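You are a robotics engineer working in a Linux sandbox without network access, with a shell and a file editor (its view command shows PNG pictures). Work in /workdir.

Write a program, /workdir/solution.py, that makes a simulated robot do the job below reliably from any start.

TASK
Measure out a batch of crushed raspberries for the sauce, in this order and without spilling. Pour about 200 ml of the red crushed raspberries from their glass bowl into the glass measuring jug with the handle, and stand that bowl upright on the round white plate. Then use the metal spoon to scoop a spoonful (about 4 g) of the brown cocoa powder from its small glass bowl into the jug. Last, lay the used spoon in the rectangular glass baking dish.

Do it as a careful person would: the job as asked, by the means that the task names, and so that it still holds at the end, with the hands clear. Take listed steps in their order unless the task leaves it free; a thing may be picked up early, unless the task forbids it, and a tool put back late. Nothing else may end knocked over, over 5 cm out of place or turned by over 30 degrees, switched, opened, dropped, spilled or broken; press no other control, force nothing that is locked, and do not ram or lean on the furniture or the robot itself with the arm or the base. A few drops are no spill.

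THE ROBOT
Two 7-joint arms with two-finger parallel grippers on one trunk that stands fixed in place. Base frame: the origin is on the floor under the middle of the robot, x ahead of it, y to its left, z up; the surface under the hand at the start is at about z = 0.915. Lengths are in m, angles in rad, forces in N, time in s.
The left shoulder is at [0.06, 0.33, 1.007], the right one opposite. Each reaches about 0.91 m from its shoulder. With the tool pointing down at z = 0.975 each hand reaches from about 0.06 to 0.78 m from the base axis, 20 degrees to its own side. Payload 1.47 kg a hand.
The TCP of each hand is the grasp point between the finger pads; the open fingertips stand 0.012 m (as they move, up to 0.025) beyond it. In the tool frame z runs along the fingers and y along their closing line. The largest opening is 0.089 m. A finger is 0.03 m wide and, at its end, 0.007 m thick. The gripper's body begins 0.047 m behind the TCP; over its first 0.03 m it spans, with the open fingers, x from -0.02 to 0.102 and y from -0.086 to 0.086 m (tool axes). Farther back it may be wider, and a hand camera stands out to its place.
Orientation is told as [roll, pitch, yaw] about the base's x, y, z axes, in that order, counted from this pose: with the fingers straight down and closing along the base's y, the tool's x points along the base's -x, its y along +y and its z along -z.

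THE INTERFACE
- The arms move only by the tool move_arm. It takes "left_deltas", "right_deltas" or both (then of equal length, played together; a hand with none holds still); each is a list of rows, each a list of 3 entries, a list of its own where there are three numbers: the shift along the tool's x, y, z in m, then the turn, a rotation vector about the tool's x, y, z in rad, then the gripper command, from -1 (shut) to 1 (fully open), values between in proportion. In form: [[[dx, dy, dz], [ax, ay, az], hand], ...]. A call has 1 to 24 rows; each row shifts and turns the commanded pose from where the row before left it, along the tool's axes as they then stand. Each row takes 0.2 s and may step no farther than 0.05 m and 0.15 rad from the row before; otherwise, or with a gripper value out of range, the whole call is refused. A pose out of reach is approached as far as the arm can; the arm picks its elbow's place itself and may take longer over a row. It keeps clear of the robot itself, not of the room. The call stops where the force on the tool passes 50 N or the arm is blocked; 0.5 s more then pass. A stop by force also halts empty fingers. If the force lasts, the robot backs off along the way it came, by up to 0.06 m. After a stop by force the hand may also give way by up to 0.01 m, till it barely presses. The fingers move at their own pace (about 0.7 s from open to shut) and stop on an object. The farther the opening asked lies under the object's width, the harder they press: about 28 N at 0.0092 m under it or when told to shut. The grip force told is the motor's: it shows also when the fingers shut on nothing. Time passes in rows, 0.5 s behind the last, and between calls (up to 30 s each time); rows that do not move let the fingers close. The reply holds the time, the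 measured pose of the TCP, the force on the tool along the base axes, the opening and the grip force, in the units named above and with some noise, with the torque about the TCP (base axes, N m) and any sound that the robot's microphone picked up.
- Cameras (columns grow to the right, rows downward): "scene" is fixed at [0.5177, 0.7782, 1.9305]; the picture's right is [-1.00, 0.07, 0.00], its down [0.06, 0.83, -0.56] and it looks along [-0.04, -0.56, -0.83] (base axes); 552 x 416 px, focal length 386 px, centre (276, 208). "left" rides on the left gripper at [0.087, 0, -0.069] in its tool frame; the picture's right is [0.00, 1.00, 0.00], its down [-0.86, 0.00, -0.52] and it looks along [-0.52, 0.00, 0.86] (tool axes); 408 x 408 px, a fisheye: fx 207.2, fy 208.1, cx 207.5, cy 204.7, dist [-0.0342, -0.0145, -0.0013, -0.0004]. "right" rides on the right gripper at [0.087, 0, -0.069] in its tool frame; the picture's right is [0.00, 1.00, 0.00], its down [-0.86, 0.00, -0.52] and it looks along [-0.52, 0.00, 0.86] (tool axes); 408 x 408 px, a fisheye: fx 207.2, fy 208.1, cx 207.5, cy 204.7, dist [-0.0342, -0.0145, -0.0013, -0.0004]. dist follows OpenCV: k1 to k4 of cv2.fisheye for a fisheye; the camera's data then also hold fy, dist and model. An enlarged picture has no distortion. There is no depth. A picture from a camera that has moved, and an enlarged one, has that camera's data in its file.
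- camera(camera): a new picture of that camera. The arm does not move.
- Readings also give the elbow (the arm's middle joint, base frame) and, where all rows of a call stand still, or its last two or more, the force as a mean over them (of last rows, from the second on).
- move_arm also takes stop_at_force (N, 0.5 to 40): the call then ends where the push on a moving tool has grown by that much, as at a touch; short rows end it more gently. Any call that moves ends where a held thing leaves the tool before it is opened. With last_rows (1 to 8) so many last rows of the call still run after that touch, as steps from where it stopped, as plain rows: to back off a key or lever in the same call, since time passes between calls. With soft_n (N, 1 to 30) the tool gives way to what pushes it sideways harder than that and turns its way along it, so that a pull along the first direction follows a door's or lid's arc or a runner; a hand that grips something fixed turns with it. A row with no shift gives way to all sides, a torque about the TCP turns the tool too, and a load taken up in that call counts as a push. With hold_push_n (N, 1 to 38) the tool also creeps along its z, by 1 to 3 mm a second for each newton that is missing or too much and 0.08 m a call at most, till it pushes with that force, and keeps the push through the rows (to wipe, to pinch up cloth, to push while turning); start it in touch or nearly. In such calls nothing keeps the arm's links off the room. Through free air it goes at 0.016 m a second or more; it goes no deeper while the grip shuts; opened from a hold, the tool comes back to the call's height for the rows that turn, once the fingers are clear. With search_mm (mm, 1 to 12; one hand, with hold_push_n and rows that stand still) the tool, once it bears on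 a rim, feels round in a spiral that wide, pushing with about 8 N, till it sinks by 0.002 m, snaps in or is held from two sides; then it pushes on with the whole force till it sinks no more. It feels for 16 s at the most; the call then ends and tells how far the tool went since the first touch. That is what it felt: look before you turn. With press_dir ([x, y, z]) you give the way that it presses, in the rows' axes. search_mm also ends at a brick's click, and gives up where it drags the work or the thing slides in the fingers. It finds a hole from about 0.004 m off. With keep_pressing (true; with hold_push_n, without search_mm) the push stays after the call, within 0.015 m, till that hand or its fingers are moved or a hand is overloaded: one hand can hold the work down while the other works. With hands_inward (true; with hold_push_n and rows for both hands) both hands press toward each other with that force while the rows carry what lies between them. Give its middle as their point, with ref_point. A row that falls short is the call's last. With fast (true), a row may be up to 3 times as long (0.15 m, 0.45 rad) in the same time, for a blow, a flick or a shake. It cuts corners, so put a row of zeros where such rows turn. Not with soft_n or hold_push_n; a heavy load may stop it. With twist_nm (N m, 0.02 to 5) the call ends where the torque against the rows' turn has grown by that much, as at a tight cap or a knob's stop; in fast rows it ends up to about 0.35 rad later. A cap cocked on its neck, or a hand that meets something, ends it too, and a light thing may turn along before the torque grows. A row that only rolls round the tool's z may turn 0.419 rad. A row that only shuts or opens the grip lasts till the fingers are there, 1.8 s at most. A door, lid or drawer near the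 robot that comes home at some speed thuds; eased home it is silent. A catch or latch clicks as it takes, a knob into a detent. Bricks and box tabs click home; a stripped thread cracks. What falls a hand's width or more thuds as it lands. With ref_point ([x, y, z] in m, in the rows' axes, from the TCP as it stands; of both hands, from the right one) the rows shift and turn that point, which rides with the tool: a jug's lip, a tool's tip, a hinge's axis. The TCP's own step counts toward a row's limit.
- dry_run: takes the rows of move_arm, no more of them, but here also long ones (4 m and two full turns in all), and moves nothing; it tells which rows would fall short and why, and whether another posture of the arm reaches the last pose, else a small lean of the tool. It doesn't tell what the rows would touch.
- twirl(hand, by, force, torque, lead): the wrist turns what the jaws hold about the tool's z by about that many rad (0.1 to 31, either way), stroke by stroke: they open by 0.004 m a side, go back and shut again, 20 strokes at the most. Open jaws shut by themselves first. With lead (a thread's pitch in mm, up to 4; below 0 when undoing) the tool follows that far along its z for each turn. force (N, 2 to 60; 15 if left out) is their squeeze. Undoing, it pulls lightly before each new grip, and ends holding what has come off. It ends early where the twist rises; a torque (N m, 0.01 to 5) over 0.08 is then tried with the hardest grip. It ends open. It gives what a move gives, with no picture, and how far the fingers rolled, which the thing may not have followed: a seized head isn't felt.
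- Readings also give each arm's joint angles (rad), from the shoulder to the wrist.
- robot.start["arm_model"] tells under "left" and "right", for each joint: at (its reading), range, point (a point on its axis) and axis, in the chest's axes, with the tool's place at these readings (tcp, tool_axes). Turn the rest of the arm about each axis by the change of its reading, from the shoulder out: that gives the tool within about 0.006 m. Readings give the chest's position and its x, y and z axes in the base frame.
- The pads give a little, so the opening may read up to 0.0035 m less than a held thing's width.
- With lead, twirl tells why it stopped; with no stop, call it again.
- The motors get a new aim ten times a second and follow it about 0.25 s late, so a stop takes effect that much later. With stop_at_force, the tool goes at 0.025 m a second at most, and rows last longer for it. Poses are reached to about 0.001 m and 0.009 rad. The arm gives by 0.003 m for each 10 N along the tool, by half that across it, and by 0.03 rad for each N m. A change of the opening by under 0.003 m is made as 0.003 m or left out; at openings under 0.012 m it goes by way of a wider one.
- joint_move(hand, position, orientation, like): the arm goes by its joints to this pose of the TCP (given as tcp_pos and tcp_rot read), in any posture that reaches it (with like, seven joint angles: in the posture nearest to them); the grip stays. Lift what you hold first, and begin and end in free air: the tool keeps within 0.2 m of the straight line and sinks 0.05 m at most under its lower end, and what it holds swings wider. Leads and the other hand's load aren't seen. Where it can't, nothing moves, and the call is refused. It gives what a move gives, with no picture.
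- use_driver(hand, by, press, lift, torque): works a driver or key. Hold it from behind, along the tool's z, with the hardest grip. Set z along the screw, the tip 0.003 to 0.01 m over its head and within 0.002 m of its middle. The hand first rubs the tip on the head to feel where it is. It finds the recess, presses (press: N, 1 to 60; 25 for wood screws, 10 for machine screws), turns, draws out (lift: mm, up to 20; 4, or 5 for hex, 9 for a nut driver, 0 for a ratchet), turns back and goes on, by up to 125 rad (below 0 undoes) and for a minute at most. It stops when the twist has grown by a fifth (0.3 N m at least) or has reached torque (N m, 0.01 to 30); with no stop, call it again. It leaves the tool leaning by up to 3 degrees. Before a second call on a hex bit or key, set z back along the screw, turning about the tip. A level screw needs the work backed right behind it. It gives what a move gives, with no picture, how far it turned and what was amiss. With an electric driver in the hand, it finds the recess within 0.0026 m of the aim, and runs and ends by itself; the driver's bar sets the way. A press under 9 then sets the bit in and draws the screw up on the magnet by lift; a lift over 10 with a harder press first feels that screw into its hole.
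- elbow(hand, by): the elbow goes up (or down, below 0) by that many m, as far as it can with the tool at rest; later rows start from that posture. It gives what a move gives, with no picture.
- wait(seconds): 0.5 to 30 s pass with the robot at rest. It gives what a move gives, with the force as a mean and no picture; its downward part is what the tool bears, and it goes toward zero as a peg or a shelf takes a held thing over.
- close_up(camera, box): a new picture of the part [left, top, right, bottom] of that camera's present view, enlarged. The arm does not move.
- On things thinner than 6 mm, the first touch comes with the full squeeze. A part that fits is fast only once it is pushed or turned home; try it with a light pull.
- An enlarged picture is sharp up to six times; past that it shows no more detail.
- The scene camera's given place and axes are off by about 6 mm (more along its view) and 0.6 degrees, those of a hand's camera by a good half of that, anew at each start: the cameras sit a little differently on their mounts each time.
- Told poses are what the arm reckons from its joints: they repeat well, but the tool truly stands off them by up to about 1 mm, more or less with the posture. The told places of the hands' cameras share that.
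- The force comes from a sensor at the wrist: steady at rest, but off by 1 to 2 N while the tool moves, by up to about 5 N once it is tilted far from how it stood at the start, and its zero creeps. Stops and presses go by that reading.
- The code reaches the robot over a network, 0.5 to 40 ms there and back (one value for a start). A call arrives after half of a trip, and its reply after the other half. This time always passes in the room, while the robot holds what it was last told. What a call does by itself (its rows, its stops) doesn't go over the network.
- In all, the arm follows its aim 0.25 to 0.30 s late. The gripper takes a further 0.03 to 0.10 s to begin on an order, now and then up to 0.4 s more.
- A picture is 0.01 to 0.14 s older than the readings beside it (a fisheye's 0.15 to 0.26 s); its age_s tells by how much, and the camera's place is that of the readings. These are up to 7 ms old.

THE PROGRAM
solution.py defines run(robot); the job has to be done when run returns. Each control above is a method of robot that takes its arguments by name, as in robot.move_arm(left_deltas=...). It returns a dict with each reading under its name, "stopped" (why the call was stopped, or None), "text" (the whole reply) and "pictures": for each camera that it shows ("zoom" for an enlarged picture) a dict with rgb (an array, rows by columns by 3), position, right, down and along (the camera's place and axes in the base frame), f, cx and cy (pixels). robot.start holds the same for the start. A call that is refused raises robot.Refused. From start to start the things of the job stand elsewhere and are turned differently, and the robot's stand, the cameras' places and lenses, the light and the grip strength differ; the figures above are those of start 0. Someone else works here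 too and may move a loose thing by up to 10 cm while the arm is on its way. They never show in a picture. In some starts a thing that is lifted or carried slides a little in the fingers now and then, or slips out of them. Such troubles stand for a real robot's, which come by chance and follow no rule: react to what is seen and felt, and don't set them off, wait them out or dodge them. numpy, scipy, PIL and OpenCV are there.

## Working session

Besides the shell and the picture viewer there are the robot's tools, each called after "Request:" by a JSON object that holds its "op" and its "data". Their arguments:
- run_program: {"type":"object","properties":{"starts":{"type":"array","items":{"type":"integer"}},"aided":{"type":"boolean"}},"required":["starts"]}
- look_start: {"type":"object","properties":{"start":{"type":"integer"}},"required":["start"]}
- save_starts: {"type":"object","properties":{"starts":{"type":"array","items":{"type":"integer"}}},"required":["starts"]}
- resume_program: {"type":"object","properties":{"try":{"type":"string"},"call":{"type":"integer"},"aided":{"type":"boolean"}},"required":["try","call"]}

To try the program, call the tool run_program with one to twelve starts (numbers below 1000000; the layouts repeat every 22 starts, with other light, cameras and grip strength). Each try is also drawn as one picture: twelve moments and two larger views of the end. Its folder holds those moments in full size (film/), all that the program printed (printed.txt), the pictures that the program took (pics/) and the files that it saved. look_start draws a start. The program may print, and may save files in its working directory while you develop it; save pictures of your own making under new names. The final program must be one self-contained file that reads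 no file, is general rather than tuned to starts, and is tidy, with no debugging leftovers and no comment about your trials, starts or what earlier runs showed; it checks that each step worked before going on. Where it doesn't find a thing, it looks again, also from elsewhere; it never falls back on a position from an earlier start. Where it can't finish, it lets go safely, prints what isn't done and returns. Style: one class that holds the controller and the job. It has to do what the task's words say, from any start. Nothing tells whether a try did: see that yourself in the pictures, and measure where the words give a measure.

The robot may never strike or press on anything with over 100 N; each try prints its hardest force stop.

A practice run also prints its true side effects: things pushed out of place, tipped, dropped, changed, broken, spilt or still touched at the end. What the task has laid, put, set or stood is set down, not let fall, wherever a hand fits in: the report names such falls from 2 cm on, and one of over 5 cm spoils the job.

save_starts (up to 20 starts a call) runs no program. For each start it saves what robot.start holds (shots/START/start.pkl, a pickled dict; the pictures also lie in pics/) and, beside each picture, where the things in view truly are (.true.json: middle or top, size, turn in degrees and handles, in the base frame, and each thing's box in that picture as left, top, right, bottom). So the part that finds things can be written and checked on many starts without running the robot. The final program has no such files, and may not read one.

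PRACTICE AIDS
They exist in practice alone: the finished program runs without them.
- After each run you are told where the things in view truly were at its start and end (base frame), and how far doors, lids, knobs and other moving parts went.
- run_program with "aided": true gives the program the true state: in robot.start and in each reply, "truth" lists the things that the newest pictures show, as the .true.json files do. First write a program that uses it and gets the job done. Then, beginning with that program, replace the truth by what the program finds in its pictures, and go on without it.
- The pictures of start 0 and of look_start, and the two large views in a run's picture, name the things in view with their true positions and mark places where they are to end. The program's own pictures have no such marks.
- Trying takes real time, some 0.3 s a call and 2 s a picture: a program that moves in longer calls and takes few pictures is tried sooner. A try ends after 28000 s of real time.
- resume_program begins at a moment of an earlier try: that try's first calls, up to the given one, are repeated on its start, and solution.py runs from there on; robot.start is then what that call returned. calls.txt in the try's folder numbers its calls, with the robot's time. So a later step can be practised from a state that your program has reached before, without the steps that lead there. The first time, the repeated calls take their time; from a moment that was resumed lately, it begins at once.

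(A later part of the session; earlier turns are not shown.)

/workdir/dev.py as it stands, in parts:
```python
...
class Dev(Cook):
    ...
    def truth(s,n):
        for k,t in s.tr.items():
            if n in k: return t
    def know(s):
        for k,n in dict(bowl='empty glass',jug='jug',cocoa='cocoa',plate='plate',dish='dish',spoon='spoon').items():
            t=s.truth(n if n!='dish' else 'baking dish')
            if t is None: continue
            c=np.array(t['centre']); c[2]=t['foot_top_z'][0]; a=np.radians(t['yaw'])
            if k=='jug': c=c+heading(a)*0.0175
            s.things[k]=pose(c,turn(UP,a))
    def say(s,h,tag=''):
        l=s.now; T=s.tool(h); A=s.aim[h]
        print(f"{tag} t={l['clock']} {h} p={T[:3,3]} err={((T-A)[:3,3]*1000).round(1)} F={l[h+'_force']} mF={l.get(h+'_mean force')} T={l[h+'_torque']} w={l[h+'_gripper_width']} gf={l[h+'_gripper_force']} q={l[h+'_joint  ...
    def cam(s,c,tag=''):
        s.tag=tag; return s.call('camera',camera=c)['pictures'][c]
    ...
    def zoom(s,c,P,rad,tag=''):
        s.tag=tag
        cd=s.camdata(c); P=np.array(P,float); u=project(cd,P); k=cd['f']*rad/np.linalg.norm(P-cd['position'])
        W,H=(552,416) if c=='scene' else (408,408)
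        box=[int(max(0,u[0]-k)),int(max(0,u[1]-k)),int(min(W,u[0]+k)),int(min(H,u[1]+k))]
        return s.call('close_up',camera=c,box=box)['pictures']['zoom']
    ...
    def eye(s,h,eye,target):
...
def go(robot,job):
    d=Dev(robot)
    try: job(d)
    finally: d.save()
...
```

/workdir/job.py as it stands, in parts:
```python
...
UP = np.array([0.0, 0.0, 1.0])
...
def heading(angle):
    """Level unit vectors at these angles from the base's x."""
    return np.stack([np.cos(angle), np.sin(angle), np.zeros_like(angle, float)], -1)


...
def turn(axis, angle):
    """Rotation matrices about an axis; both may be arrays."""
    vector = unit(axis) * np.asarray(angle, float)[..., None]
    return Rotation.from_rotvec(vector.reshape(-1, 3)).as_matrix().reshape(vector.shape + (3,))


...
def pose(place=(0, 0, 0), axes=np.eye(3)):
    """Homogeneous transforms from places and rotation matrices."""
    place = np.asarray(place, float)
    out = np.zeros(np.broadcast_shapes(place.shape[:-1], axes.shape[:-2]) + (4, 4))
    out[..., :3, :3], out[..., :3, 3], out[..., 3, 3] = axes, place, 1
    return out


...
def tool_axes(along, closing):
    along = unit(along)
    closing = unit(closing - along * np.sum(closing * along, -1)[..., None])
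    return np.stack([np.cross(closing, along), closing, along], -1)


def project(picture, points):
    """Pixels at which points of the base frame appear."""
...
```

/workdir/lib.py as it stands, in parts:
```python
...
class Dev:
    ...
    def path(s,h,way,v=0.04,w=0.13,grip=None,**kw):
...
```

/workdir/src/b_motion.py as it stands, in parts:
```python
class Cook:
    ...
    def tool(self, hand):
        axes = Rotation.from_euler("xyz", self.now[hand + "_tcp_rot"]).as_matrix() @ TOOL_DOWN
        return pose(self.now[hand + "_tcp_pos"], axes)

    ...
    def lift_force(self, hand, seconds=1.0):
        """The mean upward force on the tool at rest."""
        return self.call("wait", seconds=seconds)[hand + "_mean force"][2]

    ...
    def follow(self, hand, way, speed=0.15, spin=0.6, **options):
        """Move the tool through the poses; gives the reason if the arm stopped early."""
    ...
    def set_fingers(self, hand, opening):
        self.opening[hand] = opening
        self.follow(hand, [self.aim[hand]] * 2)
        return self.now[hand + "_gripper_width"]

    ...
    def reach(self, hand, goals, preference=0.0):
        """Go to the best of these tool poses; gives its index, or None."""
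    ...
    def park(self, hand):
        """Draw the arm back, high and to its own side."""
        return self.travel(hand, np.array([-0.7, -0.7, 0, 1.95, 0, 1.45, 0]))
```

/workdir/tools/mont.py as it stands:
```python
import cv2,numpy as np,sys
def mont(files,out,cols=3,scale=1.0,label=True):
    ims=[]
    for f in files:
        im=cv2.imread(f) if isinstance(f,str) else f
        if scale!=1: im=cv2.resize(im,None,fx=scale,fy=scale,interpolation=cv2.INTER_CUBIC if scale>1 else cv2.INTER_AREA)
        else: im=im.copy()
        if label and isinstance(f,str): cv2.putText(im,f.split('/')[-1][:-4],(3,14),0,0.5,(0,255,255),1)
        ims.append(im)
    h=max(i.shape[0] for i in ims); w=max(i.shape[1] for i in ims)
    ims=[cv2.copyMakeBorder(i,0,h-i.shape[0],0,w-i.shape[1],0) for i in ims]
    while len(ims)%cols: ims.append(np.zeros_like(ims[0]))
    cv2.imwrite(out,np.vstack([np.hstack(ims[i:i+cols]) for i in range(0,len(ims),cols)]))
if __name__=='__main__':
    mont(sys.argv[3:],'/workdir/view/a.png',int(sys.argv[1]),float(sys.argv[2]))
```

Request:
{"op": "run_program", "data": {"starts": [20], "aided": true}}

```text
start 20: the program ran to its end; ended at 31 s after 28 calls; force stops 0; side effects: none; picture: runs/010_start20/film.png
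truly, at the start (base frame, m): empty glass bowl middle [0.55, 0.05, 0.955], turned 90.0 degrees; glass measuring jug middle [0.459, -0.178, 0.972], turned 87.0 degrees; side plate middle [0.774, -0.011, 0.925], turned 174.0 degrees; spoon middle [0.644, -0.384, 0.924], turned -89.0 degrees; small bowl of cocoa middle [0.692, -0.194, 0.94], turned -2.0 degrees; glass baking dish middle [0.633, 0.328, 0.941], turned -172.0 degrees
truly, at the end (base frame, m): empty glass bowl middle [0.55, 0.05, 0.955], turned 90.0 degrees; glass measuring jug middle [0.459, -0.178, 0.972], turned 87.0 degrees; side plate middle [0.774, -0.011, 0.925], turned 174.0 degrees; spoon middle [0.645, -0.382, 0.924], turned -90.0 degrees; small bowl of cocoa middle [0.692, -0.194, 0.94], turned -2.0 degrees; glass baking dish middle [0.633, 0.328, 0.941], turned -172.0 degrees
truly, parts that move: bowl drawer slides from 0 (shut) to 390 (open) mm: 0 at the start, 0 to 0 on the way, 0 at the end; work lamp button slides from 0 (shut) to 2 (open) mm: -0 at the start, -0 to -0 on the way, -0 at the end; baking drawer slides from 0 (shut) to 390 (open) mm: 0 at the start, 0 to 0 on the way, 0 at the end
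True
 t=4.1 left p=[0.3089 0.5406 1.2564] err=[0. 0. 0.] F=[0.1, 0.0, -0.1] mF=None T=[0.01, 0.01, 0.02] w=0.0889 gf=0.1 q=[-0.714, -0.702, 0.005, 1.95, 0.009, 1.449, -0.003]
   STOP move_arm stopped in row 6 (right hand): the force on the tool changed by as much as was asked; the commanded pose now lies on the row's lin
touch t=17.1 right p=[ 0.6431 -0.3347  0.9435] err=[0. 0. 0.] F=[-1.0, -0.3, 1.4] mF=[-0.03, -0.04, -0.02] T=[0.08, -0.08, 0.03] w=0.0244 gf=0.4 q=[0.154, 0.421, -0.042, 1.578, -0.358, 1.199, 1.806]
shut t=19.0 right p=[ 0.6431 -0.3346  0.9435] err=[ 0.   0.1 -0.5] F=[-0.6, -0.3, 0.9] mF=[-0.54, -0.25, 0.91] T=[0.07, -0.07, 0.01] w=0.0112 gf=28.0 q=[0.154, 0.422, -0.042, 1.574, -0.356, 1.203, 1.813]
{'name': 'spoon', 'centre': [0.644, -0.384, 0.924], 'size': [0.189, 0.039, 0.018], 'yaw': -89.0, 'tilt': 0, 'foot_top_z': [0.915, 0.933], 'handles': [[0.644, -0.357, 0.923]]}
   STOP move_arm stopped in row 5 (right hand): the held thing left the tool; the commanded pose is now the measured one
lift t=20.4 right p=[ 0.6434 -0.3345  0.9907] err=[0. 0. 0.] F=[-0.3, -0.1, 0.4] mF=[-0.54, -0.25, 0.91] T=[0.04, -0.04, 0.02] w=0.0 gf=22.7 q=[0.159, 0.396, -0.044, 1.484, -0.342, 1.312, 1.775]
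{'name': 'spoon', 'centre': [0.645, -0.382, 0.924], 'size': [0.189, 0.039, 0.018], 'yaw': -90.0, 'tilt': 0, 'foot_top_z': [0.915, 0.933], 'handles': [[0.644, -0.355, 0.923]]}
show t=25.7 right p=[ 0.419  -0.1002  1.1995] err=[0. 0. 0.] F=[0.2, -0.4, -0.3] mF=[-0.54, -0.25, 0.91] T=[0.06, 0.02, 0.02] w=0.0 gf=22.5 q=[0.651, -0.339, 0.03, 1.812, -0.213, 1.398, 0.689]
{'name': 'spoon', 'centre': [0.645, -0.382, 0.924], 'size': [0.189, 0.039, 0.018], 'yaw': -90.0, 'tilt': 0, 'foot_top_z': [0.915, 0.933], 'handles': [[0.644, -0.355, 0.923]]} [ 0.4693 -0.1     1.18  ]
 t=30.4 left p=[0.472  0.0452 1.1521] err=[0. 0. 0.] F=[0.1, -0.1, 0.2] mF=[-0.16, -0.23, -0.03] T=[0.04, 0.04, -0.01] w=0.0889 gf=0.0 q=[0.752, -0.26, -0.48, 2.571, 2.253, 1.337, -1.735]
{'name': 'spoon', 'centre': [0.645, -0.382, 0.924], 'size': [0.189, 0.039, 0.018], 'yaw': -90.0, 'tilt': 0, 'foot_top_z': [0.915, 0.933], 'handles': [[0.644, -0.355, 0.923]]}
```

```bash
cd /workdir; R=$(ls -d runs/* | tail -1); python3 tools/mont.py 4 1 $(ls $R/pics/*.png | tail -n +6)
```

```text
(no output)
```

View /workdir/view/a.png

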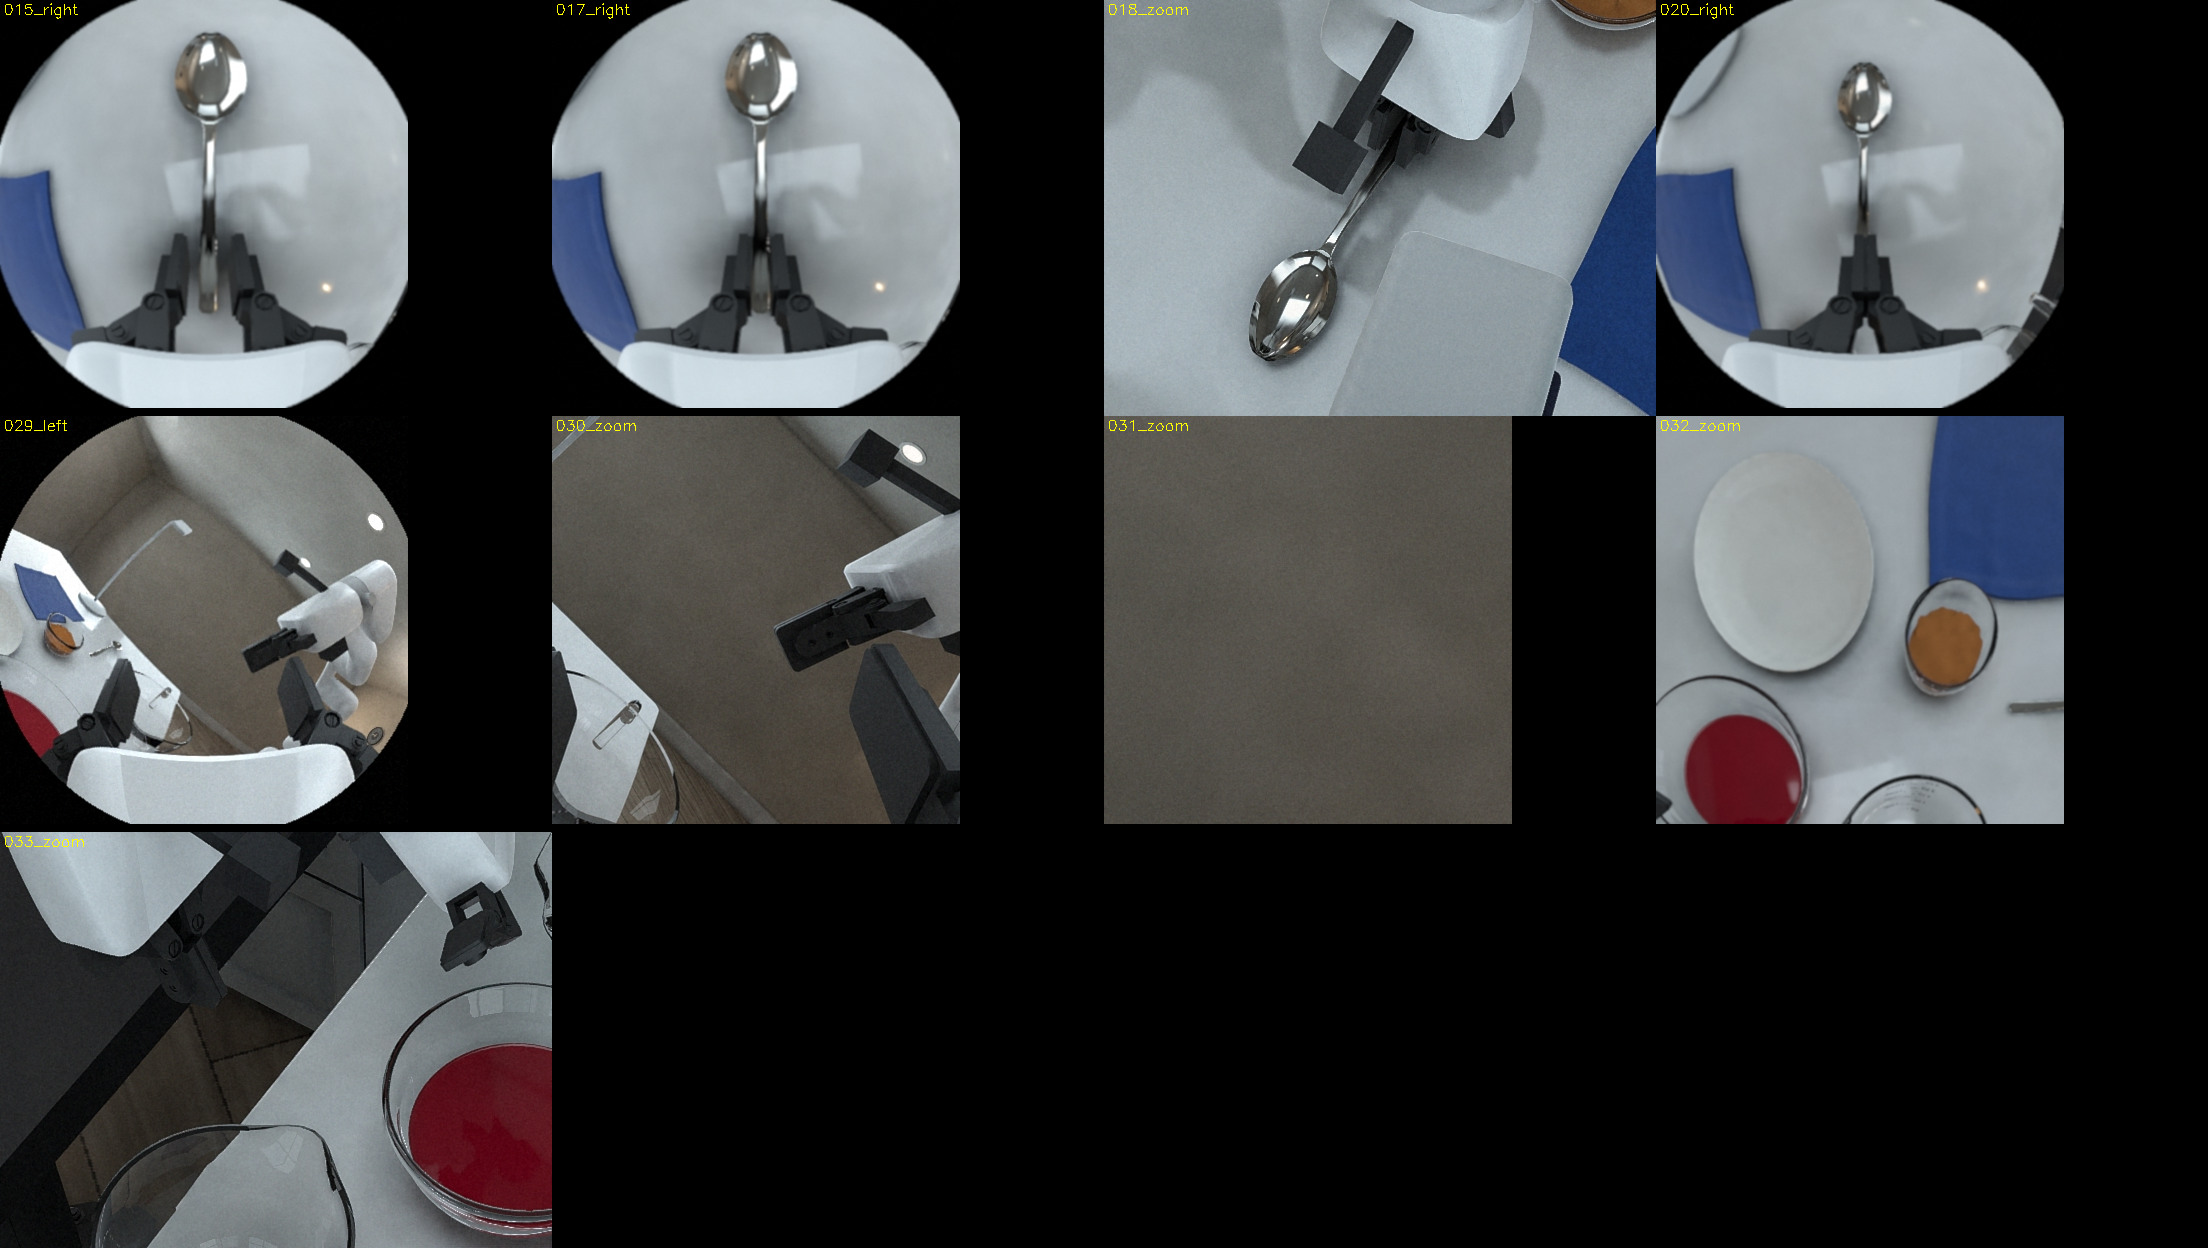

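```bash
cd /workdir; cat > solution.py <<'E'
import sys; sys.path.insert(0,'/workdir')
from dev import *
def run(robot): go(robot,job)
def job(d):
    d.know()
    h='right'
    d.park('left')
    for k,(lean,back) in enumerate([(20,0.04),(20,0.04),(0,0.04),(35,0.035),(20,0.03)]):
        t=d.truth('spoon'); S=np.array(t['centre']); u=heading(np.radians(t['yaw']))
        print('=====',lean,back)
        lean=np.radians(lean); z=-UP*np.cos(lean)+u*np.sin(lean); R=tool_axes(z,np.cross(-UP,u))
        d.set_fingers(h,0.025)
        G=S-u*back-u*0.025*np.sin(lean); G[2]=0.95
        d.reach(h,pose(G+UP*0.06,R))
        d.follow(h,[pose(G,R)],speed=0.05); d.follow(h,[pose(G-UP*0.015,R)],speed=0.01,stop_at_force=3); d.say(h,'touch'); G=d.tool(h)[:3,3]
        d.set_fingers(h,0); d.say(h,'shut')
        for dz in (0.01,0.03,0.06,0.1):
            d.follow(h,[pose(G+UP*dz,R)],speed=0.03); print(dz,d.now[h+'_gripper_width'],d.truth('spoon'))
        d.lift_force(h,3); print(d.now[h+'_gripper_width'],d.truth('spoon'))
        if k==4: break
        d.follow(h,[pose(G+UP*0.002,R)],speed=0.05); d.set_fingers(h,0.025); d.follow(h,[pose(G+UP*0.05,R)])
    d.follow(h,[pose(G+UP*0.25,R)])
    Q=turn(UP,np.radians(0-t['yaw'])); G2=np.array([0.42,-0.1,1.2]); S2=G2+Q@(S-G)
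    d.reach(h,pose(G2,Q@R)); d.say(h,'show'); print(d.truth('spoon'),S2)
    d.eye('left',S2+[0.03,0.25,0],S2+[0.03,0,0]); d.say('left'); d.cam('left'); d.zoom('left',S2,0.11); d.zoom('left',S2+[0.06,0,0],0.045); d.cam(h); d.zoom(h,S2+[0.06,0,0],0.045)
    print(d.truth('spoon'))
E
```

```text
(no output)
```

Request:
{"op": "run_program", "data": {"starts": [20,42], "aided": true}}

```text
start 20: the program ran to its end; ended at 120 s after 77 calls; force stops 0; side effects: dessert spoon is still touched; picture: runs/011_start20/film.png
truly, at the start (base frame, m): empty glass bowl middle [0.55, 0.05, 0.955], turned 90.0 degrees; glass measuring jug middle [0.459, -0.178, 0.972], turned 87.0 degrees; side plate middle [0.774, -0.011, 0.925], turned 174.0 degrees; spoon middle [0.644, -0.384, 0.924], turned -89.0 degrees; small bowl of cocoa middle [0.692, -0.194, 0.94], turned -2.0 degrees; glass baking dish middle [0.633, 0.328, 0.941], turned -172.0 degrees
truly, at the end (base frame, m): empty glass bowl middle [0.55, 0.05, 0.955], turned 90.0 degrees; glass measuring jug middle [0.459, -0.178, 0.972], turned 87.0 degrees; side plate middle [0.774, -0.011, 0.925], turned 174.0 degrees; spoon middle [0.458, -0.1, 1.18], turned 0.0 degrees; small bowl of cocoa middle [0.692, -0.194, 0.94], turned -2.0 degrees; glass baking dish middle [0.633, 0.328, 0.941], turned -172.0 degrees
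truly, parts that move: bowl drawer slides from 0 (shut) to 390 (open) mm: 0 at the start, 0 to 0 on the way, 0 at the end; baking drawer slides from 0 (shut) to 390 (open) mm: 0 at the start, 0 to 0 on the way, 0 at the end
.0, 'tilt': 8, 'foot_top_z': [0.995, 1.038], 'handles': [[0.644, -0.358, 1.02]]}
0.0108 {'name': 'spoon', 'centre': [0.644, -0.384, 1.017], 'size': [0.189, 0.039, 0.018], 'yaw': -90.0, 'tilt': 8, 'foot_top_z': [0.995, 1.038], 'handles': [[0.644, -0.358, 1.019]]}
===== 20 0.03
   STOP move_arm stopped in row 6 (right hand): the force on the tool changed by as much as was asked; the commanded pose now lies on the row's lin
touch t=99.2 right p=[ 0.6445 -0.3467  0.9435] err=[0. 0. 0.] F=[-1.0, -0.1, 1.1] mF=[-1.2, -0.14, 1.07] T=[0.04, -0.1, 0.04] w=0.0249 gf=0.0 q=[0.12, 0.428, -0.031, 1.567, -0.353, 1.204, 1.803]
shut t=100.6 right p=[ 0.6444 -0.3466  0.9436] err=[-0.1  0.1  0.1] F=[-0.7, -0.2, 0.8] mF=[-0.7, -0.13, 0.86] T=[0.08, -0.11, 0.04] w=0.0108 gf=28.1 q=[0.12, 0.428, -0.031, 1.567, -0.353, 1.204, 1.803]
0.01 0.0108 {'name': 'spoon', 'centre': [0.644, -0.384, 0.934], 'size': [0.189, 0.039, 0.018], 'yaw': -90.0, 'tilt': 4, 'foot_top_z': [0.923, 0.944], 'handles': [[0.644, -0.358, 0.933]]}
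0.03 0.0108 {'name': 'spoon', 'centre': [0.644, -0.385, 0.953], 'size': [0.189, 0.039, 0.018], 'yaw': -90.0, 'tilt': 4, 'foot_top_z': [0.943, 0.964], 'handles': [[0.644, -0.358, 0.953]]}
0.06 0.0108 {'name': 'spoon', 'centre': [0.644, -0.385, 0.984], 'size': [0.189, 0.039, 0.018], 'yaw': -90.0, 'tilt': 4, 'foot_top_z': [0.973, 0.994], 'handles': [[0.644, -0.358, 0.983]]}
0.1 0.0108 {'name': 'spoon', 'centre': [0.644, -0.385, 1.023], 'size': [0.189, 0.039, 0.018], 'yaw': -90.0, 'tilt': 4, 'foot_top_z': [1.013, 1.034], 'handles': [[0.644, -0.358, 1.023]]}
0.0108 {'name': 'spoon', 'centre': [0.644, -0.385, 1.024], 'size': [0.189, 0.039, 0.018], 'yaw': -90.0, 'tilt': 4, 'foot_top_z': [1.013, 1.034], 'handles': [[0.644, -0.358, 1.023]]}
show t=114.5 right p=[ 0.4195 -0.0999  1.1996] err=[0. 0. 0.] F=[0.1, -0.4, -1.1] mF=[-0.78, -0.2, 0.0] T=[0.06, 0.01, 0.01] w=0.0108 gf=27.9 q=[0.639, -0.339, 0.037, 1.81, -0.204, 1.396, 0.682]
{'name': 'spoon', 'centre': [0.457, -0.1, 1.18], 'size': [0.189, 0.039, 0.018], 'yaw': 0.0, 'tilt': 4, 'foot_top_z': [1.169, 1.19], 'handles': [[0.431, -0.1, 1.179]]} [ 0.4573 -0.1005  1.1805]
 t=119.8 left p=[0.4596 0.0452 1.1529] err=[0. 0. 0.] F=[0.2, -0.1, 0.1] mF=[-0.11, -0.31, -0.01] T=[0.03, 0.02, -0.01] w=0.0889 gf=0.1 q=[1.178, -0.422, -0.853, 2.585, 2.194, 1.169, -1.836]
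{'name': 'spoon', 'centre': [0.458, -0.1, 1.18], 'size': [0.189, 0.039, 0.018], 'yaw': 0.0, 'tilt': 4, 'foot_top_z': [1.169, 1.19], 'handles': [[0.431, -0.101, 1.179]]}

start 42: the program ran to its end; ended at 121 s after 77 calls; force stops 0; side effects: dessert spoon is still touched; picture: runs/011_start42/film.png
truly, at the start (base frame, m): empty glass bowl middle [0.55, 0.05, 0.955], turned 90.0 degrees; glass measuring jug middle [0.459, -0.178, 0.972], turned 87.0 degrees; side plate middle [0.774, -0.011, 0.925], turned 174.0 degrees; spoon middle [0.644, -0.384, 0.924], turned -89.0 degrees; small bowl of cocoa middle [0.692, -0.194, 0.94], turned -2.0 degrees; glass baking dish middle [0.633, 0.328, 0.941], turned -172.0 degrees
truly, at the end (base frame, m): empty glass bowl middle [0.55, 0.05, 0.955], turned 90.0 degrees; glass measuring jug middle [0.459, -0.178, 0.972], turned 87.0 degrees; side plate middle [0.774, -0.011, 0.925], turned 174.0 degrees; spoon middle [0.458, -0.101, 1.172], turned 0.0 degrees; small bowl of cocoa middle [0.692, -0.194, 0.94], turned -2.0 degrees; glass baking dish middle [0.633, 0.328, 0.941], turned -172.0 degrees
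truly, parts that move: bowl drawer slides from 0 (shut) to 390 (open) mm: 0 at the start, 0 to 0 on the way, 0 at the end; baking drawer slides from 0 (shut) to 390 (open) mm: 0 at the start, 0 to 0 on the way, 0 at the end
'tilt': 2, 'foot_top_z': [1.014, 1.034], 'handles': [[0.642, -0.357, 1.023]]}
0.0112 {'name': 'spoon', 'centre': [0.642, -0.384, 1.024], 'size': [0.189, 0.039, 0.018], 'yaw': -89.0, 'tilt': 2, 'foot_top_z': [1.014, 1.034], 'handles': [[0.642, -0.357, 1.023]]}
===== 20 0.03
   STOP move_arm stopped in row 6 (right hand): the force on the tool changed by as much as was asked; the commanded pose now lies on the row's lin
touch t=99.9 right p=[ 0.6415 -0.3453  0.944 ] err=[0. 0. 0.] F=[-0.1, -0.6, 0.5] mF=[0.26, -0.11, -0.07] T=[0.05, 0.02, 0.0] w=0.0252 gf=0.2 q=[0.122, 0.41, -0.026, 1.592, -0.363, 1.19, 1.794]
shut t=101.0 right p=[ 0.6415 -0.3452  0.944 ] err=[0.  0.1 0. ] F=[0.1, -0.2, 0.2] mF=[0.06, -0.36, 0.25] T=[0.02, 0.02, 0.0] w=0.0108 gf=19.9 q=[0.122, 0.41, -0.026, 1.592, -0.363, 1.19, 1.794]
0.01 0.0108 {'name': 'spoon', 'centre': [0.642, -0.384, 0.934], 'size': [0.189, 0.039, 0.018], 'yaw': -89.0, 'tilt': 0, 'foot_top_z': [0.925, 0.943], 'handles': [[0.641, -0.358, 0.934]]}
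0.03 0.0108 {'name': 'spoon', 'centre': [0.642, -0.384, 0.954], 'size': [0.189, 0.039, 0.018], 'yaw': -89.0, 'tilt': 0, 'foot_top_z': [0.945, 0.963], 'handles': [[0.641, -0.358, 0.954]]}
0.06 0.0108 {'name': 'spoon', 'centre': [0.642, -0.385, 0.983], 'size': [0.189, 0.039, 0.018], 'yaw': -89.0, 'tilt': 0, 'foot_top_z': [0.974, 0.992], 'handles': [[0.641, -0.358, 0.983]]}
0.1 0.0108 {'name': 'spoon', 'centre': [0.641, -0.385, 1.021], 'size': [0.189, 0.039, 0.018], 'yaw': -89.0, 'tilt': 4, 'foot_top_z': [1.005, 1.037], 'handles': [[0.641, -0.359, 1.022]]}
0.0108 {'name': 'spoon', 'centre': [0.641, -0.385, 1.02], 'size': [0.189, 0.039, 0.018], 'yaw': -89.0, 'tilt': 4, 'foot_top_z': [1.004, 1.037], 'handles': [[0.641, -0.359, 1.022]]}
show t=115.3 right p=[ 0.4193 -0.1005  1.1994] err=[0. 0. 0.] F=[-0.1, -0.2, -0.4] mF=[0.17, -0.44, -0.82] T=[0.03, 0.01, 0.03] w=0.0108 gf=19.8 q=[0.648, -0.34, 0.03, 1.812, -0.208, 1.398, 0.684]
{'name': 'spoon', 'centre': [0.458, -0.101, 1.172], 'size': [0.189, 0.039, 0.018], 'yaw': 0.0, 'tilt': 9, 'foot_top_z': [1.148, 1.196], 'handles': [[0.432, -0.101, 1.176]]} [ 0.4587 -0.1002  1.18  ]
 t=120.6 left p=[0.4612 0.0453 1.1527] err=[0. 0. 0.] F=[-3.2, 0.2, -2.6] mF=[-1.35, 0.72, -1.17] T=[-0.32, 0.04, 0.42] w=0.0888 gf=0.0 q=[1.173, -0.414, -0.853, 2.581, 2.189, 1.176, -1.831]
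{'name': 'spoon', 'centre': [0.458, -0.101, 1.172], 'size': [0.189, 0.039, 0.018], 'yaw': 0.0, 'tilt': 9, 'foot_top_z': [1.148, 1.197], 'handles': [[0.432, -0.101, 1.176]]}
```

```bash
cd /workdir; for R in $(ls -d runs/* | tail -2); do sed -E "s/'size.*'yaw'/yaw/; s/'name': 'spoon', //; s/err=.* w=/w=/; s/ q=.*//" $R/printed.txt | grep -v "changed by as much" | cut -c1-170; done;  python3 tools/mont.py 5 1 $(ls $R/pics/*.png | tail -n 5)
```

```text
===== 20 0.04
touch t=16.2 right p=[ 0.643  -0.335   0.9436] w=0.0244 gf=0.1
shut t=17.4 right p=[ 0.643  -0.335   0.9436] w=0.0112 gf=28.1
0.01 0.0112 {'centre': [0.644, -0.384, 0.934], yaw: -89.0, 'tilt': 0, 'foot_top_z': [0.925, 0.943], 'handles': [[0.643, -0.358, 0.933]]}
0.03 0.0112 {'centre': [0.644, -0.384, 0.954], yaw: -89.0, 'tilt': 0, 'foot_top_z': [0.945, 0.963], 'handles': [[0.643, -0.358, 0.954]]}
0.06 0.0112 {'centre': [0.644, -0.384, 0.984], yaw: -89.0, 'tilt': 0, 'foot_top_z': [0.975, 0.993], 'handles': [[0.643, -0.358, 0.983]]}
0.1 0.0112 {'centre': [0.644, -0.384, 1.024], yaw: -89.0, 'tilt': 0, 'foot_top_z': [1.015, 1.034], 'handles': [[0.643, -0.358, 1.024]]}
0.0112 {'centre': [0.644, -0.384, 1.024], yaw: -89.0, 'tilt': 0, 'foot_top_z': [1.015, 1.033], 'handles': [[0.643, -0.358, 1.024]]}
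===== 20 0.04
touch t=36.3 right p=[ 0.6438 -0.3361  0.9435] w=0.0253 gf=0.4
shut t=37.5 right p=[ 0.6437 -0.336   0.9435] w=0.0112 gf=27.8
0.01 0.0112 {'centre': [0.644, -0.385, 0.934], yaw: -90.0, 'tilt': 2, 'foot_top_z': [0.924, 0.944], 'handles': [[0.644, -0.359, 0.934]]}
0.03 0.0112 {'centre': [0.644, -0.385, 0.954], yaw: -90.0, 'tilt': 2, 'foot_top_z': [0.944, 0.963], 'handles': [[0.644, -0.359, 0.953]]}
0.06 0.0112 {'centre': [0.644, -0.385, 0.984], yaw: -90.0, 'tilt': 2, 'foot_top_z': [0.974, 0.993], 'handles': [[0.643, -0.359, 0.983]]}
0.1 0.0112 {'centre': [0.644, -0.386, 1.023], yaw: -90.0, 'tilt': 2, 'foot_top_z': [1.013, 1.033], 'handles': [[0.644, -0.359, 1.023]]}
0.0112 {'centre': [0.644, -0.386, 1.024], yaw: -90.0, 'tilt': 2, 'foot_top_z': [1.014, 1.034], 'handles': [[0.644, -0.359, 1.024]]}
===== 0 0.04
touch t=57.3 right p=[ 0.6448 -0.3456  0.9402] w=0.0253 gf=0.1
shut t=58.5 right p=[ 0.6448 -0.3456  0.9403] w=0.0112 gf=27.8
0.01 0.0112 {'centre': [0.644, -0.385, 0.933], yaw: -90.0, 'tilt': 2, 'foot_top_z': [0.923, 0.944], 'handles': [[0.643, -0.359, 0.933]]}
0.03 0.0112 {'centre': [0.644, -0.385, 0.954], yaw: -90.0, 'tilt': 2, 'foot_top_z': [0.944, 0.964], 'handles': [[0.644, -0.359, 0.954]]}
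0.06 0.0112 {'centre': [0.643, -0.385, 0.983], yaw: -90.0, 'tilt': 2, 'foot_top_z': [0.973, 0.993], 'handles': [[0.643, -0.358, 0.983]]}
0.1 0.0112 {'centre': [0.644, -0.385, 1.023], yaw: -90.0, 'tilt': 2, 'foot_top_z': [1.013, 1.034], 'handles': [[0.644, -0.359, 1.023]]}
0.0112 {'centre': [0.644, -0.385, 1.023], yaw: -90.0, 'tilt': 2, 'foot_top_z': [1.013, 1.034], 'handles': [[0.644, -0.359, 1.023]]}
===== 35 0.035
touch t=78.3 right p=[ 0.6441 -0.3353  0.9442] w=0.0253 gf=0.5
shut t=79.7 right p=[ 0.6441 -0.3352  0.9442] w=0.0108 gf=27.4
0.01 0.0108 {'centre': [0.644, -0.385, 0.929], yaw: -90.0, 'tilt': 6, 'foot_top_z': [0.911, 0.946], 'handles': [[0.644, -0.359, 0.93]]}
0.03 0.0108 {'centre': [0.644, -0.385, 0.949], yaw: -90.0, 'tilt': 6, 'foot_top_z': [0.932, 0.966], 'handles': [[0.644, -0.359, 0.951]]}
0.06 0.0108 {'centre': [0.644, -0.384, 0.976], yaw: -90.0, 'tilt': 8, 'foot_top_z': [0.955, 0.998], 'handles': [[0.644, -0.358, 0.979]]}
0.1 0.0108 {'centre': [0.644, -0.384, 1.017], yaw: -90.0, 'tilt': 8, 'foot_top_z': [0.995, 1.038], 'handles': [[0.644, -0.358, 1.02]]}
0.0108 {'centre': [0.644, -0.384, 1.017], yaw: -90.0, 'tilt': 8, 'foot_top_z': [0.995, 1.038], 'handles': [[0.644, -0.358, 1.019]]}
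===== 20 0.03
touch t=99.2 right p=[ 0.6445 -0.3467  0.9435] w=0.0249 gf=0.0
shut t=100.6 right p=[ 0.6444 -0.3466  0.9436] w=0.0108 gf=28.1
0.01 0.0108 {'centre': [0.644, -0.384, 0.934], yaw: -90.0, 'tilt': 4, 'foot_top_z': [0.923, 0.944], 'handles': [[0.644, -0.358, 0.933]]}
0.03 0.0108 {'centre': [0.644, -0.385, 0.953], yaw: -90.0, 'tilt': 4, 'foot_top_z': [0.943, 0.964], 'handles': [[0.644, -0.358, 0.953]]}
0.06 0.0108 {'centre': [0.644, -0.385, 0.984], yaw: -90.0, 'tilt': 4, 'foot_top_z': [0.973, 0.994], 'handles': [[0.644, -0.358, 0.983]]}
0.1 0.0108 {'centre': [0.644, -0.385, 1.023], yaw: -90.0, 'tilt': 4, 'foot_top_z': [1.013, 1.034], 'handles': [[0.644, -0.358, 1.023]]}
0.0108 {'centre': [0.644, -0.385, 1.024], yaw: -90.0, 'tilt': 4, 'foot_top_z': [1.013, 1.034], 'handles': [[0.644, -0.358, 1.023]]}
show t=114.5 right p=[ 0.4195 -0.0999  1.1996] w=0.0108 gf=27.9
{'centre': [0.457, -0.1, 1.18], yaw: 0.0, 'tilt': 4, 'foot_top_z': [1.169, 1.19], 'handles': [[0.431, -0.1, 1.179]]} [ 0.4573 -0.1005  1.1805]
 t=119.8 left p=[0.4596 0.0452 1.1529] w=0.0889 gf=0.1
{'centre': [0.458, -0.1, 1.18], yaw: 0.0, 'tilt': 4, 'foot_top_z': [1.169, 1.19], 'handles': [[0.431, -0.101, 1.179]]}
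===== 20 0.04
touch t=16.0 right p=[ 0.6437 -0.3348  0.944 ] w=0.0244 gf=0.0
shut t=17.4 right p=[ 0.6436 -0.3347  0.944 ] w=0.0112 gf=19.9
0.01 0.0112 {'centre': [0.644, -0.384, 0.933], yaw: -89.0, 'tilt': 0, 'foot_top_z': [0.924, 0.942], 'handles': [[0.644, -0.358, 0.933]]}
0.03 0.0112 {'centre': [0.644, -0.384, 0.954], yaw: -89.0, 'tilt': 0, 'foot_top_z': [0.945, 0.963], 'handles': [[0.643, -0.358, 0.953]]}
0.06 0.0112 {'centre': [0.644, -0.384, 0.984], yaw: -89.0, 'tilt': 0, 'foot_top_z': [0.975, 0.993], 'handles': [[0.643, -0.358, 0.983]]}
0.1 0.0112 {'centre': [0.644, -0.384, 1.024], yaw: -89.0, 'tilt': 0, 'foot_top_z': [1.015, 1.033], 'handles': [[0.643, -0.358, 1.023]]}
0.0112 {'centre': [0.644, -0.384, 1.024], yaw: -89.0, 'tilt': 0, 'foot_top_z': [1.015, 1.033], 'handles': [[0.643, -0.358, 1.023]]}
===== 20 0.04
touch t=36.8 right p=[ 0.6436 -0.3358  0.9439] w=0.0256 gf=0.2
shut t=37.9 right p=[ 0.6435 -0.3357  0.9439] w=0.0112 gf=19.8
0.01 0.0112 {'centre': [0.645, -0.384, 0.934], yaw: -89.0, 'tilt': 1, 'foot_top_z': [0.924, 0.943], 'handles': [[0.644, -0.358, 0.934]]}
0.03 0.0112 {'centre': [0.645, -0.384, 0.954], yaw: -89.0, 'tilt': 1, 'foot_top_z': [0.944, 0.963], 'handles': [[0.644, -0.358, 0.953]]}
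0.06 0.0112 {'centre': [0.645, -0.385, 0.984], yaw: -89.0, 'tilt': 1, 'foot_top_z': [0.975, 0.994], 'handles': [[0.644, -0.358, 0.984]]}
0.1 0.0112 {'centre': [0.645, -0.385, 1.023], yaw: -89.0, 'tilt': 1, 'foot_top_z': [1.014, 1.033], 'handles': [[0.644, -0.359, 1.023]]}
0.0112 {'centre': [0.645, -0.385, 1.023], yaw: -89.0, 'tilt': 1, 'foot_top_z': [1.014, 1.033], 'handles': [[0.644, -0.359, 1.023]]}
===== 0 0.04
touch t=57.8 right p=[ 0.6428 -0.3434  0.9402] w=0.0252 gf=0.1
shut t=59.1 right p=[ 0.6427 -0.3434  0.9404] w=0.0116 gf=19.7
0.01 0.0116 {'centre': [0.644, -0.385, 0.929], yaw: -89.0, 'tilt': 5, 'foot_top_z': [0.913, 0.946], 'handles': [[0.643, -0.358, 0.931]]}
0.03 0.0112 {'centre': [0.643, -0.384, 0.949], yaw: -89.0, 'tilt': 5, 'foot_top_z': [0.931, 0.966], 'handles': [[0.643, -0.358, 0.951]]}
0.06 0.0112 {'centre': [0.643, -0.384, 0.978], yaw: -89.0, 'tilt': 5, 'foot_top_z': [0.961, 0.996], 'handles': [[0.642, -0.358, 0.98]]}
0.1 0.0112 {'centre': [0.644, -0.385, 1.018], yaw: -89.0, 'tilt': 5, 'foot_top_z': [1.001, 1.036], 'handles': [[0.643, -0.359, 1.02]]}
0.0112 {'centre': [0.643, -0.385, 1.018], yaw: -89.0, 'tilt': 6, 'foot_top_z': [1.0, 1.036], 'handles': [[0.643, -0.359, 1.02]]}
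===== 35 0.035
touch t=79.0 right p=[ 0.6426 -0.3343  0.9443] w=0.0252 gf=0.1
shut t=80.3 right p=[ 0.6426 -0.3343  0.9443] w=0.0112 gf=19.5
0.01 0.0112 {'centre': [0.642, -0.385, 0.934], yaw: -90.0, 'tilt': 1, 'foot_top_z': [0.924, 0.943], 'handles': [[0.642, -0.358, 0.933]]}
0.03 0.0112 {'centre': [0.642, -0.384, 0.954], yaw: -90.0, 'tilt': 2, 'foot_top_z': [0.944, 0.964], 'handles': [[0.642, -0.358, 0.954]]}
0.06 0.0112 {'centre': [0.642, -0.383, 0.984], yaw: -89.0, 'tilt': 2, 'foot_top_z': [0.974, 0.994], 'handles': [[0.642, -0.357, 0.984]]}
0.1 0.0112 {'centre': [0.642, -0.384, 1.024], yaw: -89.0, 'tilt': 2, 'foot_top_z': [1.014, 1.034], 'handles': [[0.642, -0.357, 1.023]]}
0.0112 {'centre': [0.642, -0.384, 1.024], yaw: -89.0, 'tilt': 2, 'foot_top_z': [1.014, 1.034], 'handles': [[0.642, -0.357, 1.023]]}
===== 20 0.03
touch t=99.9 right p=[ 0.6415 -0.3453  0.944 ] w=0.0252 gf=0.2
shut t=101.0 right p=[ 0.6415 -0.3452  0.944 ] w=0.0108 gf=19.9
0.01 0.0108 {'centre': [0.642, -0.384, 0.934], yaw: -89.0, 'tilt': 0, 'foot_top_z': [0.925, 0.943], 'handles': [[0.641, -0.358, 0.934]]}
0.03 0.0108 {'centre': [0.642, -0.384, 0.954], yaw: -89.0, 'tilt': 0, 'foot_top_z': [0.945, 0.963], 'handles': [[0.641, -0.358, 0.954]]}
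0.06 0.0108 {'centre': [0.642, -0.385, 0.983], yaw: -89.0, 'tilt': 0, 'foot_top_z': [0.974, 0.992], 'handles': [[0.641, -0.358, 0.983]]}
0.1 0.0108 {'centre': [0.641, -0.385, 1.021], yaw: -89.0, 'tilt': 4, 'foot_top_z': [1.005, 1.037], 'handles': [[0.641, -0.359, 1.022]]}
0.0108 {'centre': [0.641, -0.385, 1.02], yaw: -89.0, 'tilt': 4, 'foot_top_z': [1.004, 1.037], 'handles': [[0.641, -0.359, 1.022]]}
show t=115.3 right p=[ 0.4193 -0.1005  1.1994] w=0.0108 gf=19.8
{'centre': [0.458, -0.101, 1.172], yaw: 0.0, 'tilt': 9, 'foot_top_z': [1.148, 1.196], 'handles': [[0.432, -0.101, 1.176]]} [ 0.4587 -0.1002  1.18  ]
 t=120.6 left p=[0.4612 0.0453 1.1527] w=0.0888 gf=0.0
{'centre': [0.458, -0.101, 1.172], yaw: 0.0, 'tilt': 9, 'foot_top_z': [1.148, 1.197], 'handles': [[0.432, -0.101, 1.176]]}
```

View /workdir/view/a.png

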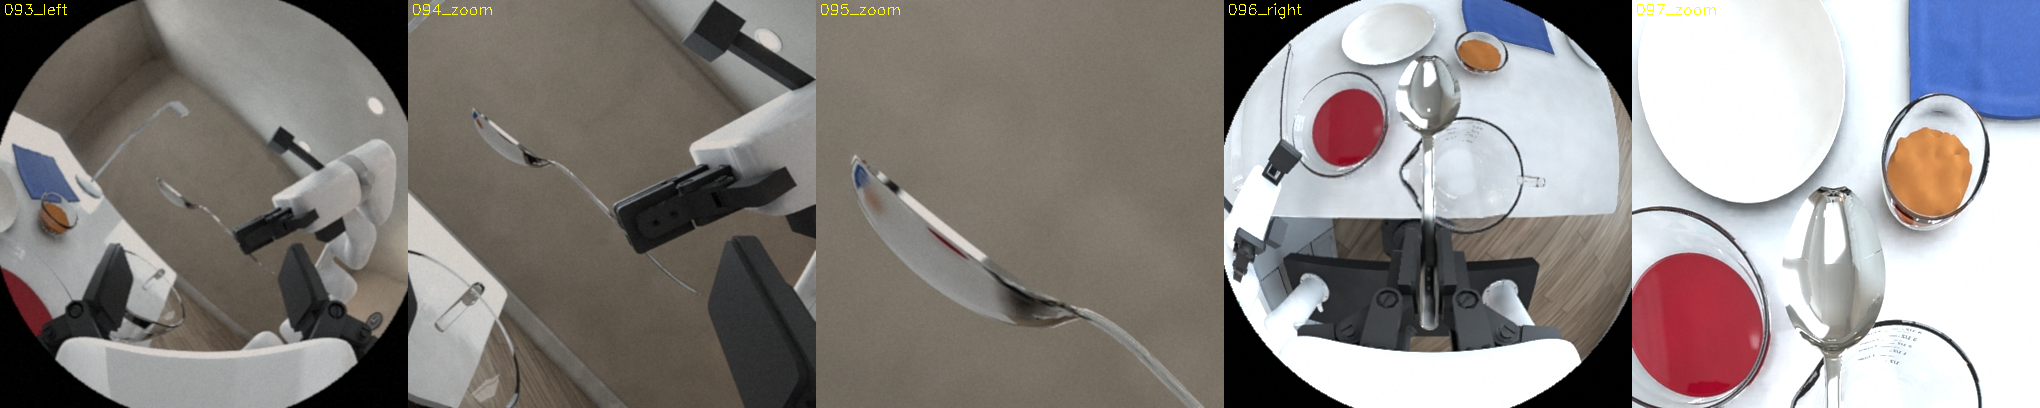

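```bash
cd /workdir; cat > tools/t3.py <<'E'
import sys; sys.path.insert(0,'/workdir')
from dev import *
def ortho(pic,O,ex,ey,w,h,res):
    xs=np.arange(-w,w,res); ys=np.arange(h,-h,-res)
    P=O+xs[None,:,None]*ex+ys[:,None,None]*ey
    uv=project(pic,P).astype(np.float32)
    im=cv2.remap(pic['rgb'],uv[...,0]-0.5,uv[...,1]-0.5,cv2.INTER_CUBIC)[...,::-1].copy()
    for x in np.arange(-1,1,0.01):
        c=int(round((x+w)/res))
        if 0<=c<im.shape[1]: im[::4,c]=(0,255,255); cv2.putText(im,f'{x*1000:.0f}',(c+1,12),0,0.4,(0,255,255),1)
    for y in np.arange(-1,1,0.01):
        c=int(round((h-y)/res))
        if 0<=c<im.shape[0]: im[c,::4]=(0,255,255); cv2.putText(im,f'{y*1000:.0f}',(0,c-1),0,0.4,(0,255,255),1)
    return im
if __name__=='__main__':
    out=[]
    for run,C,t in (('011_start20',[0.4578,-0.1003,1.180],-4),('011_start42',[0.458,-0.101,1.172],9)):
        L=pickle.load(open(f'runs/{run}/log.pkl','rb'))
        A=turn([0,1,0],np.radians(t))
        for k in (1,2): out.append(ortho(L[k]['pic'],np.array(C),A[:,0],A[:,2],0.11,0.022,0.000125))
    L=pickle.load(open(f'runs/009_start20/log.pkl','rb'))
    u=heading(np.radians(-89.5))
    out.append(ortho(L[1]['pic'],np.array([0.644,-0.384,0.926]),u,np.cross(UP,u),0.11,0.03,0.000125))
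    cv2.imwrite('view/a.png',np.vstack(out))
E
python3 tools/t3.py
```

```text
(no output)
```

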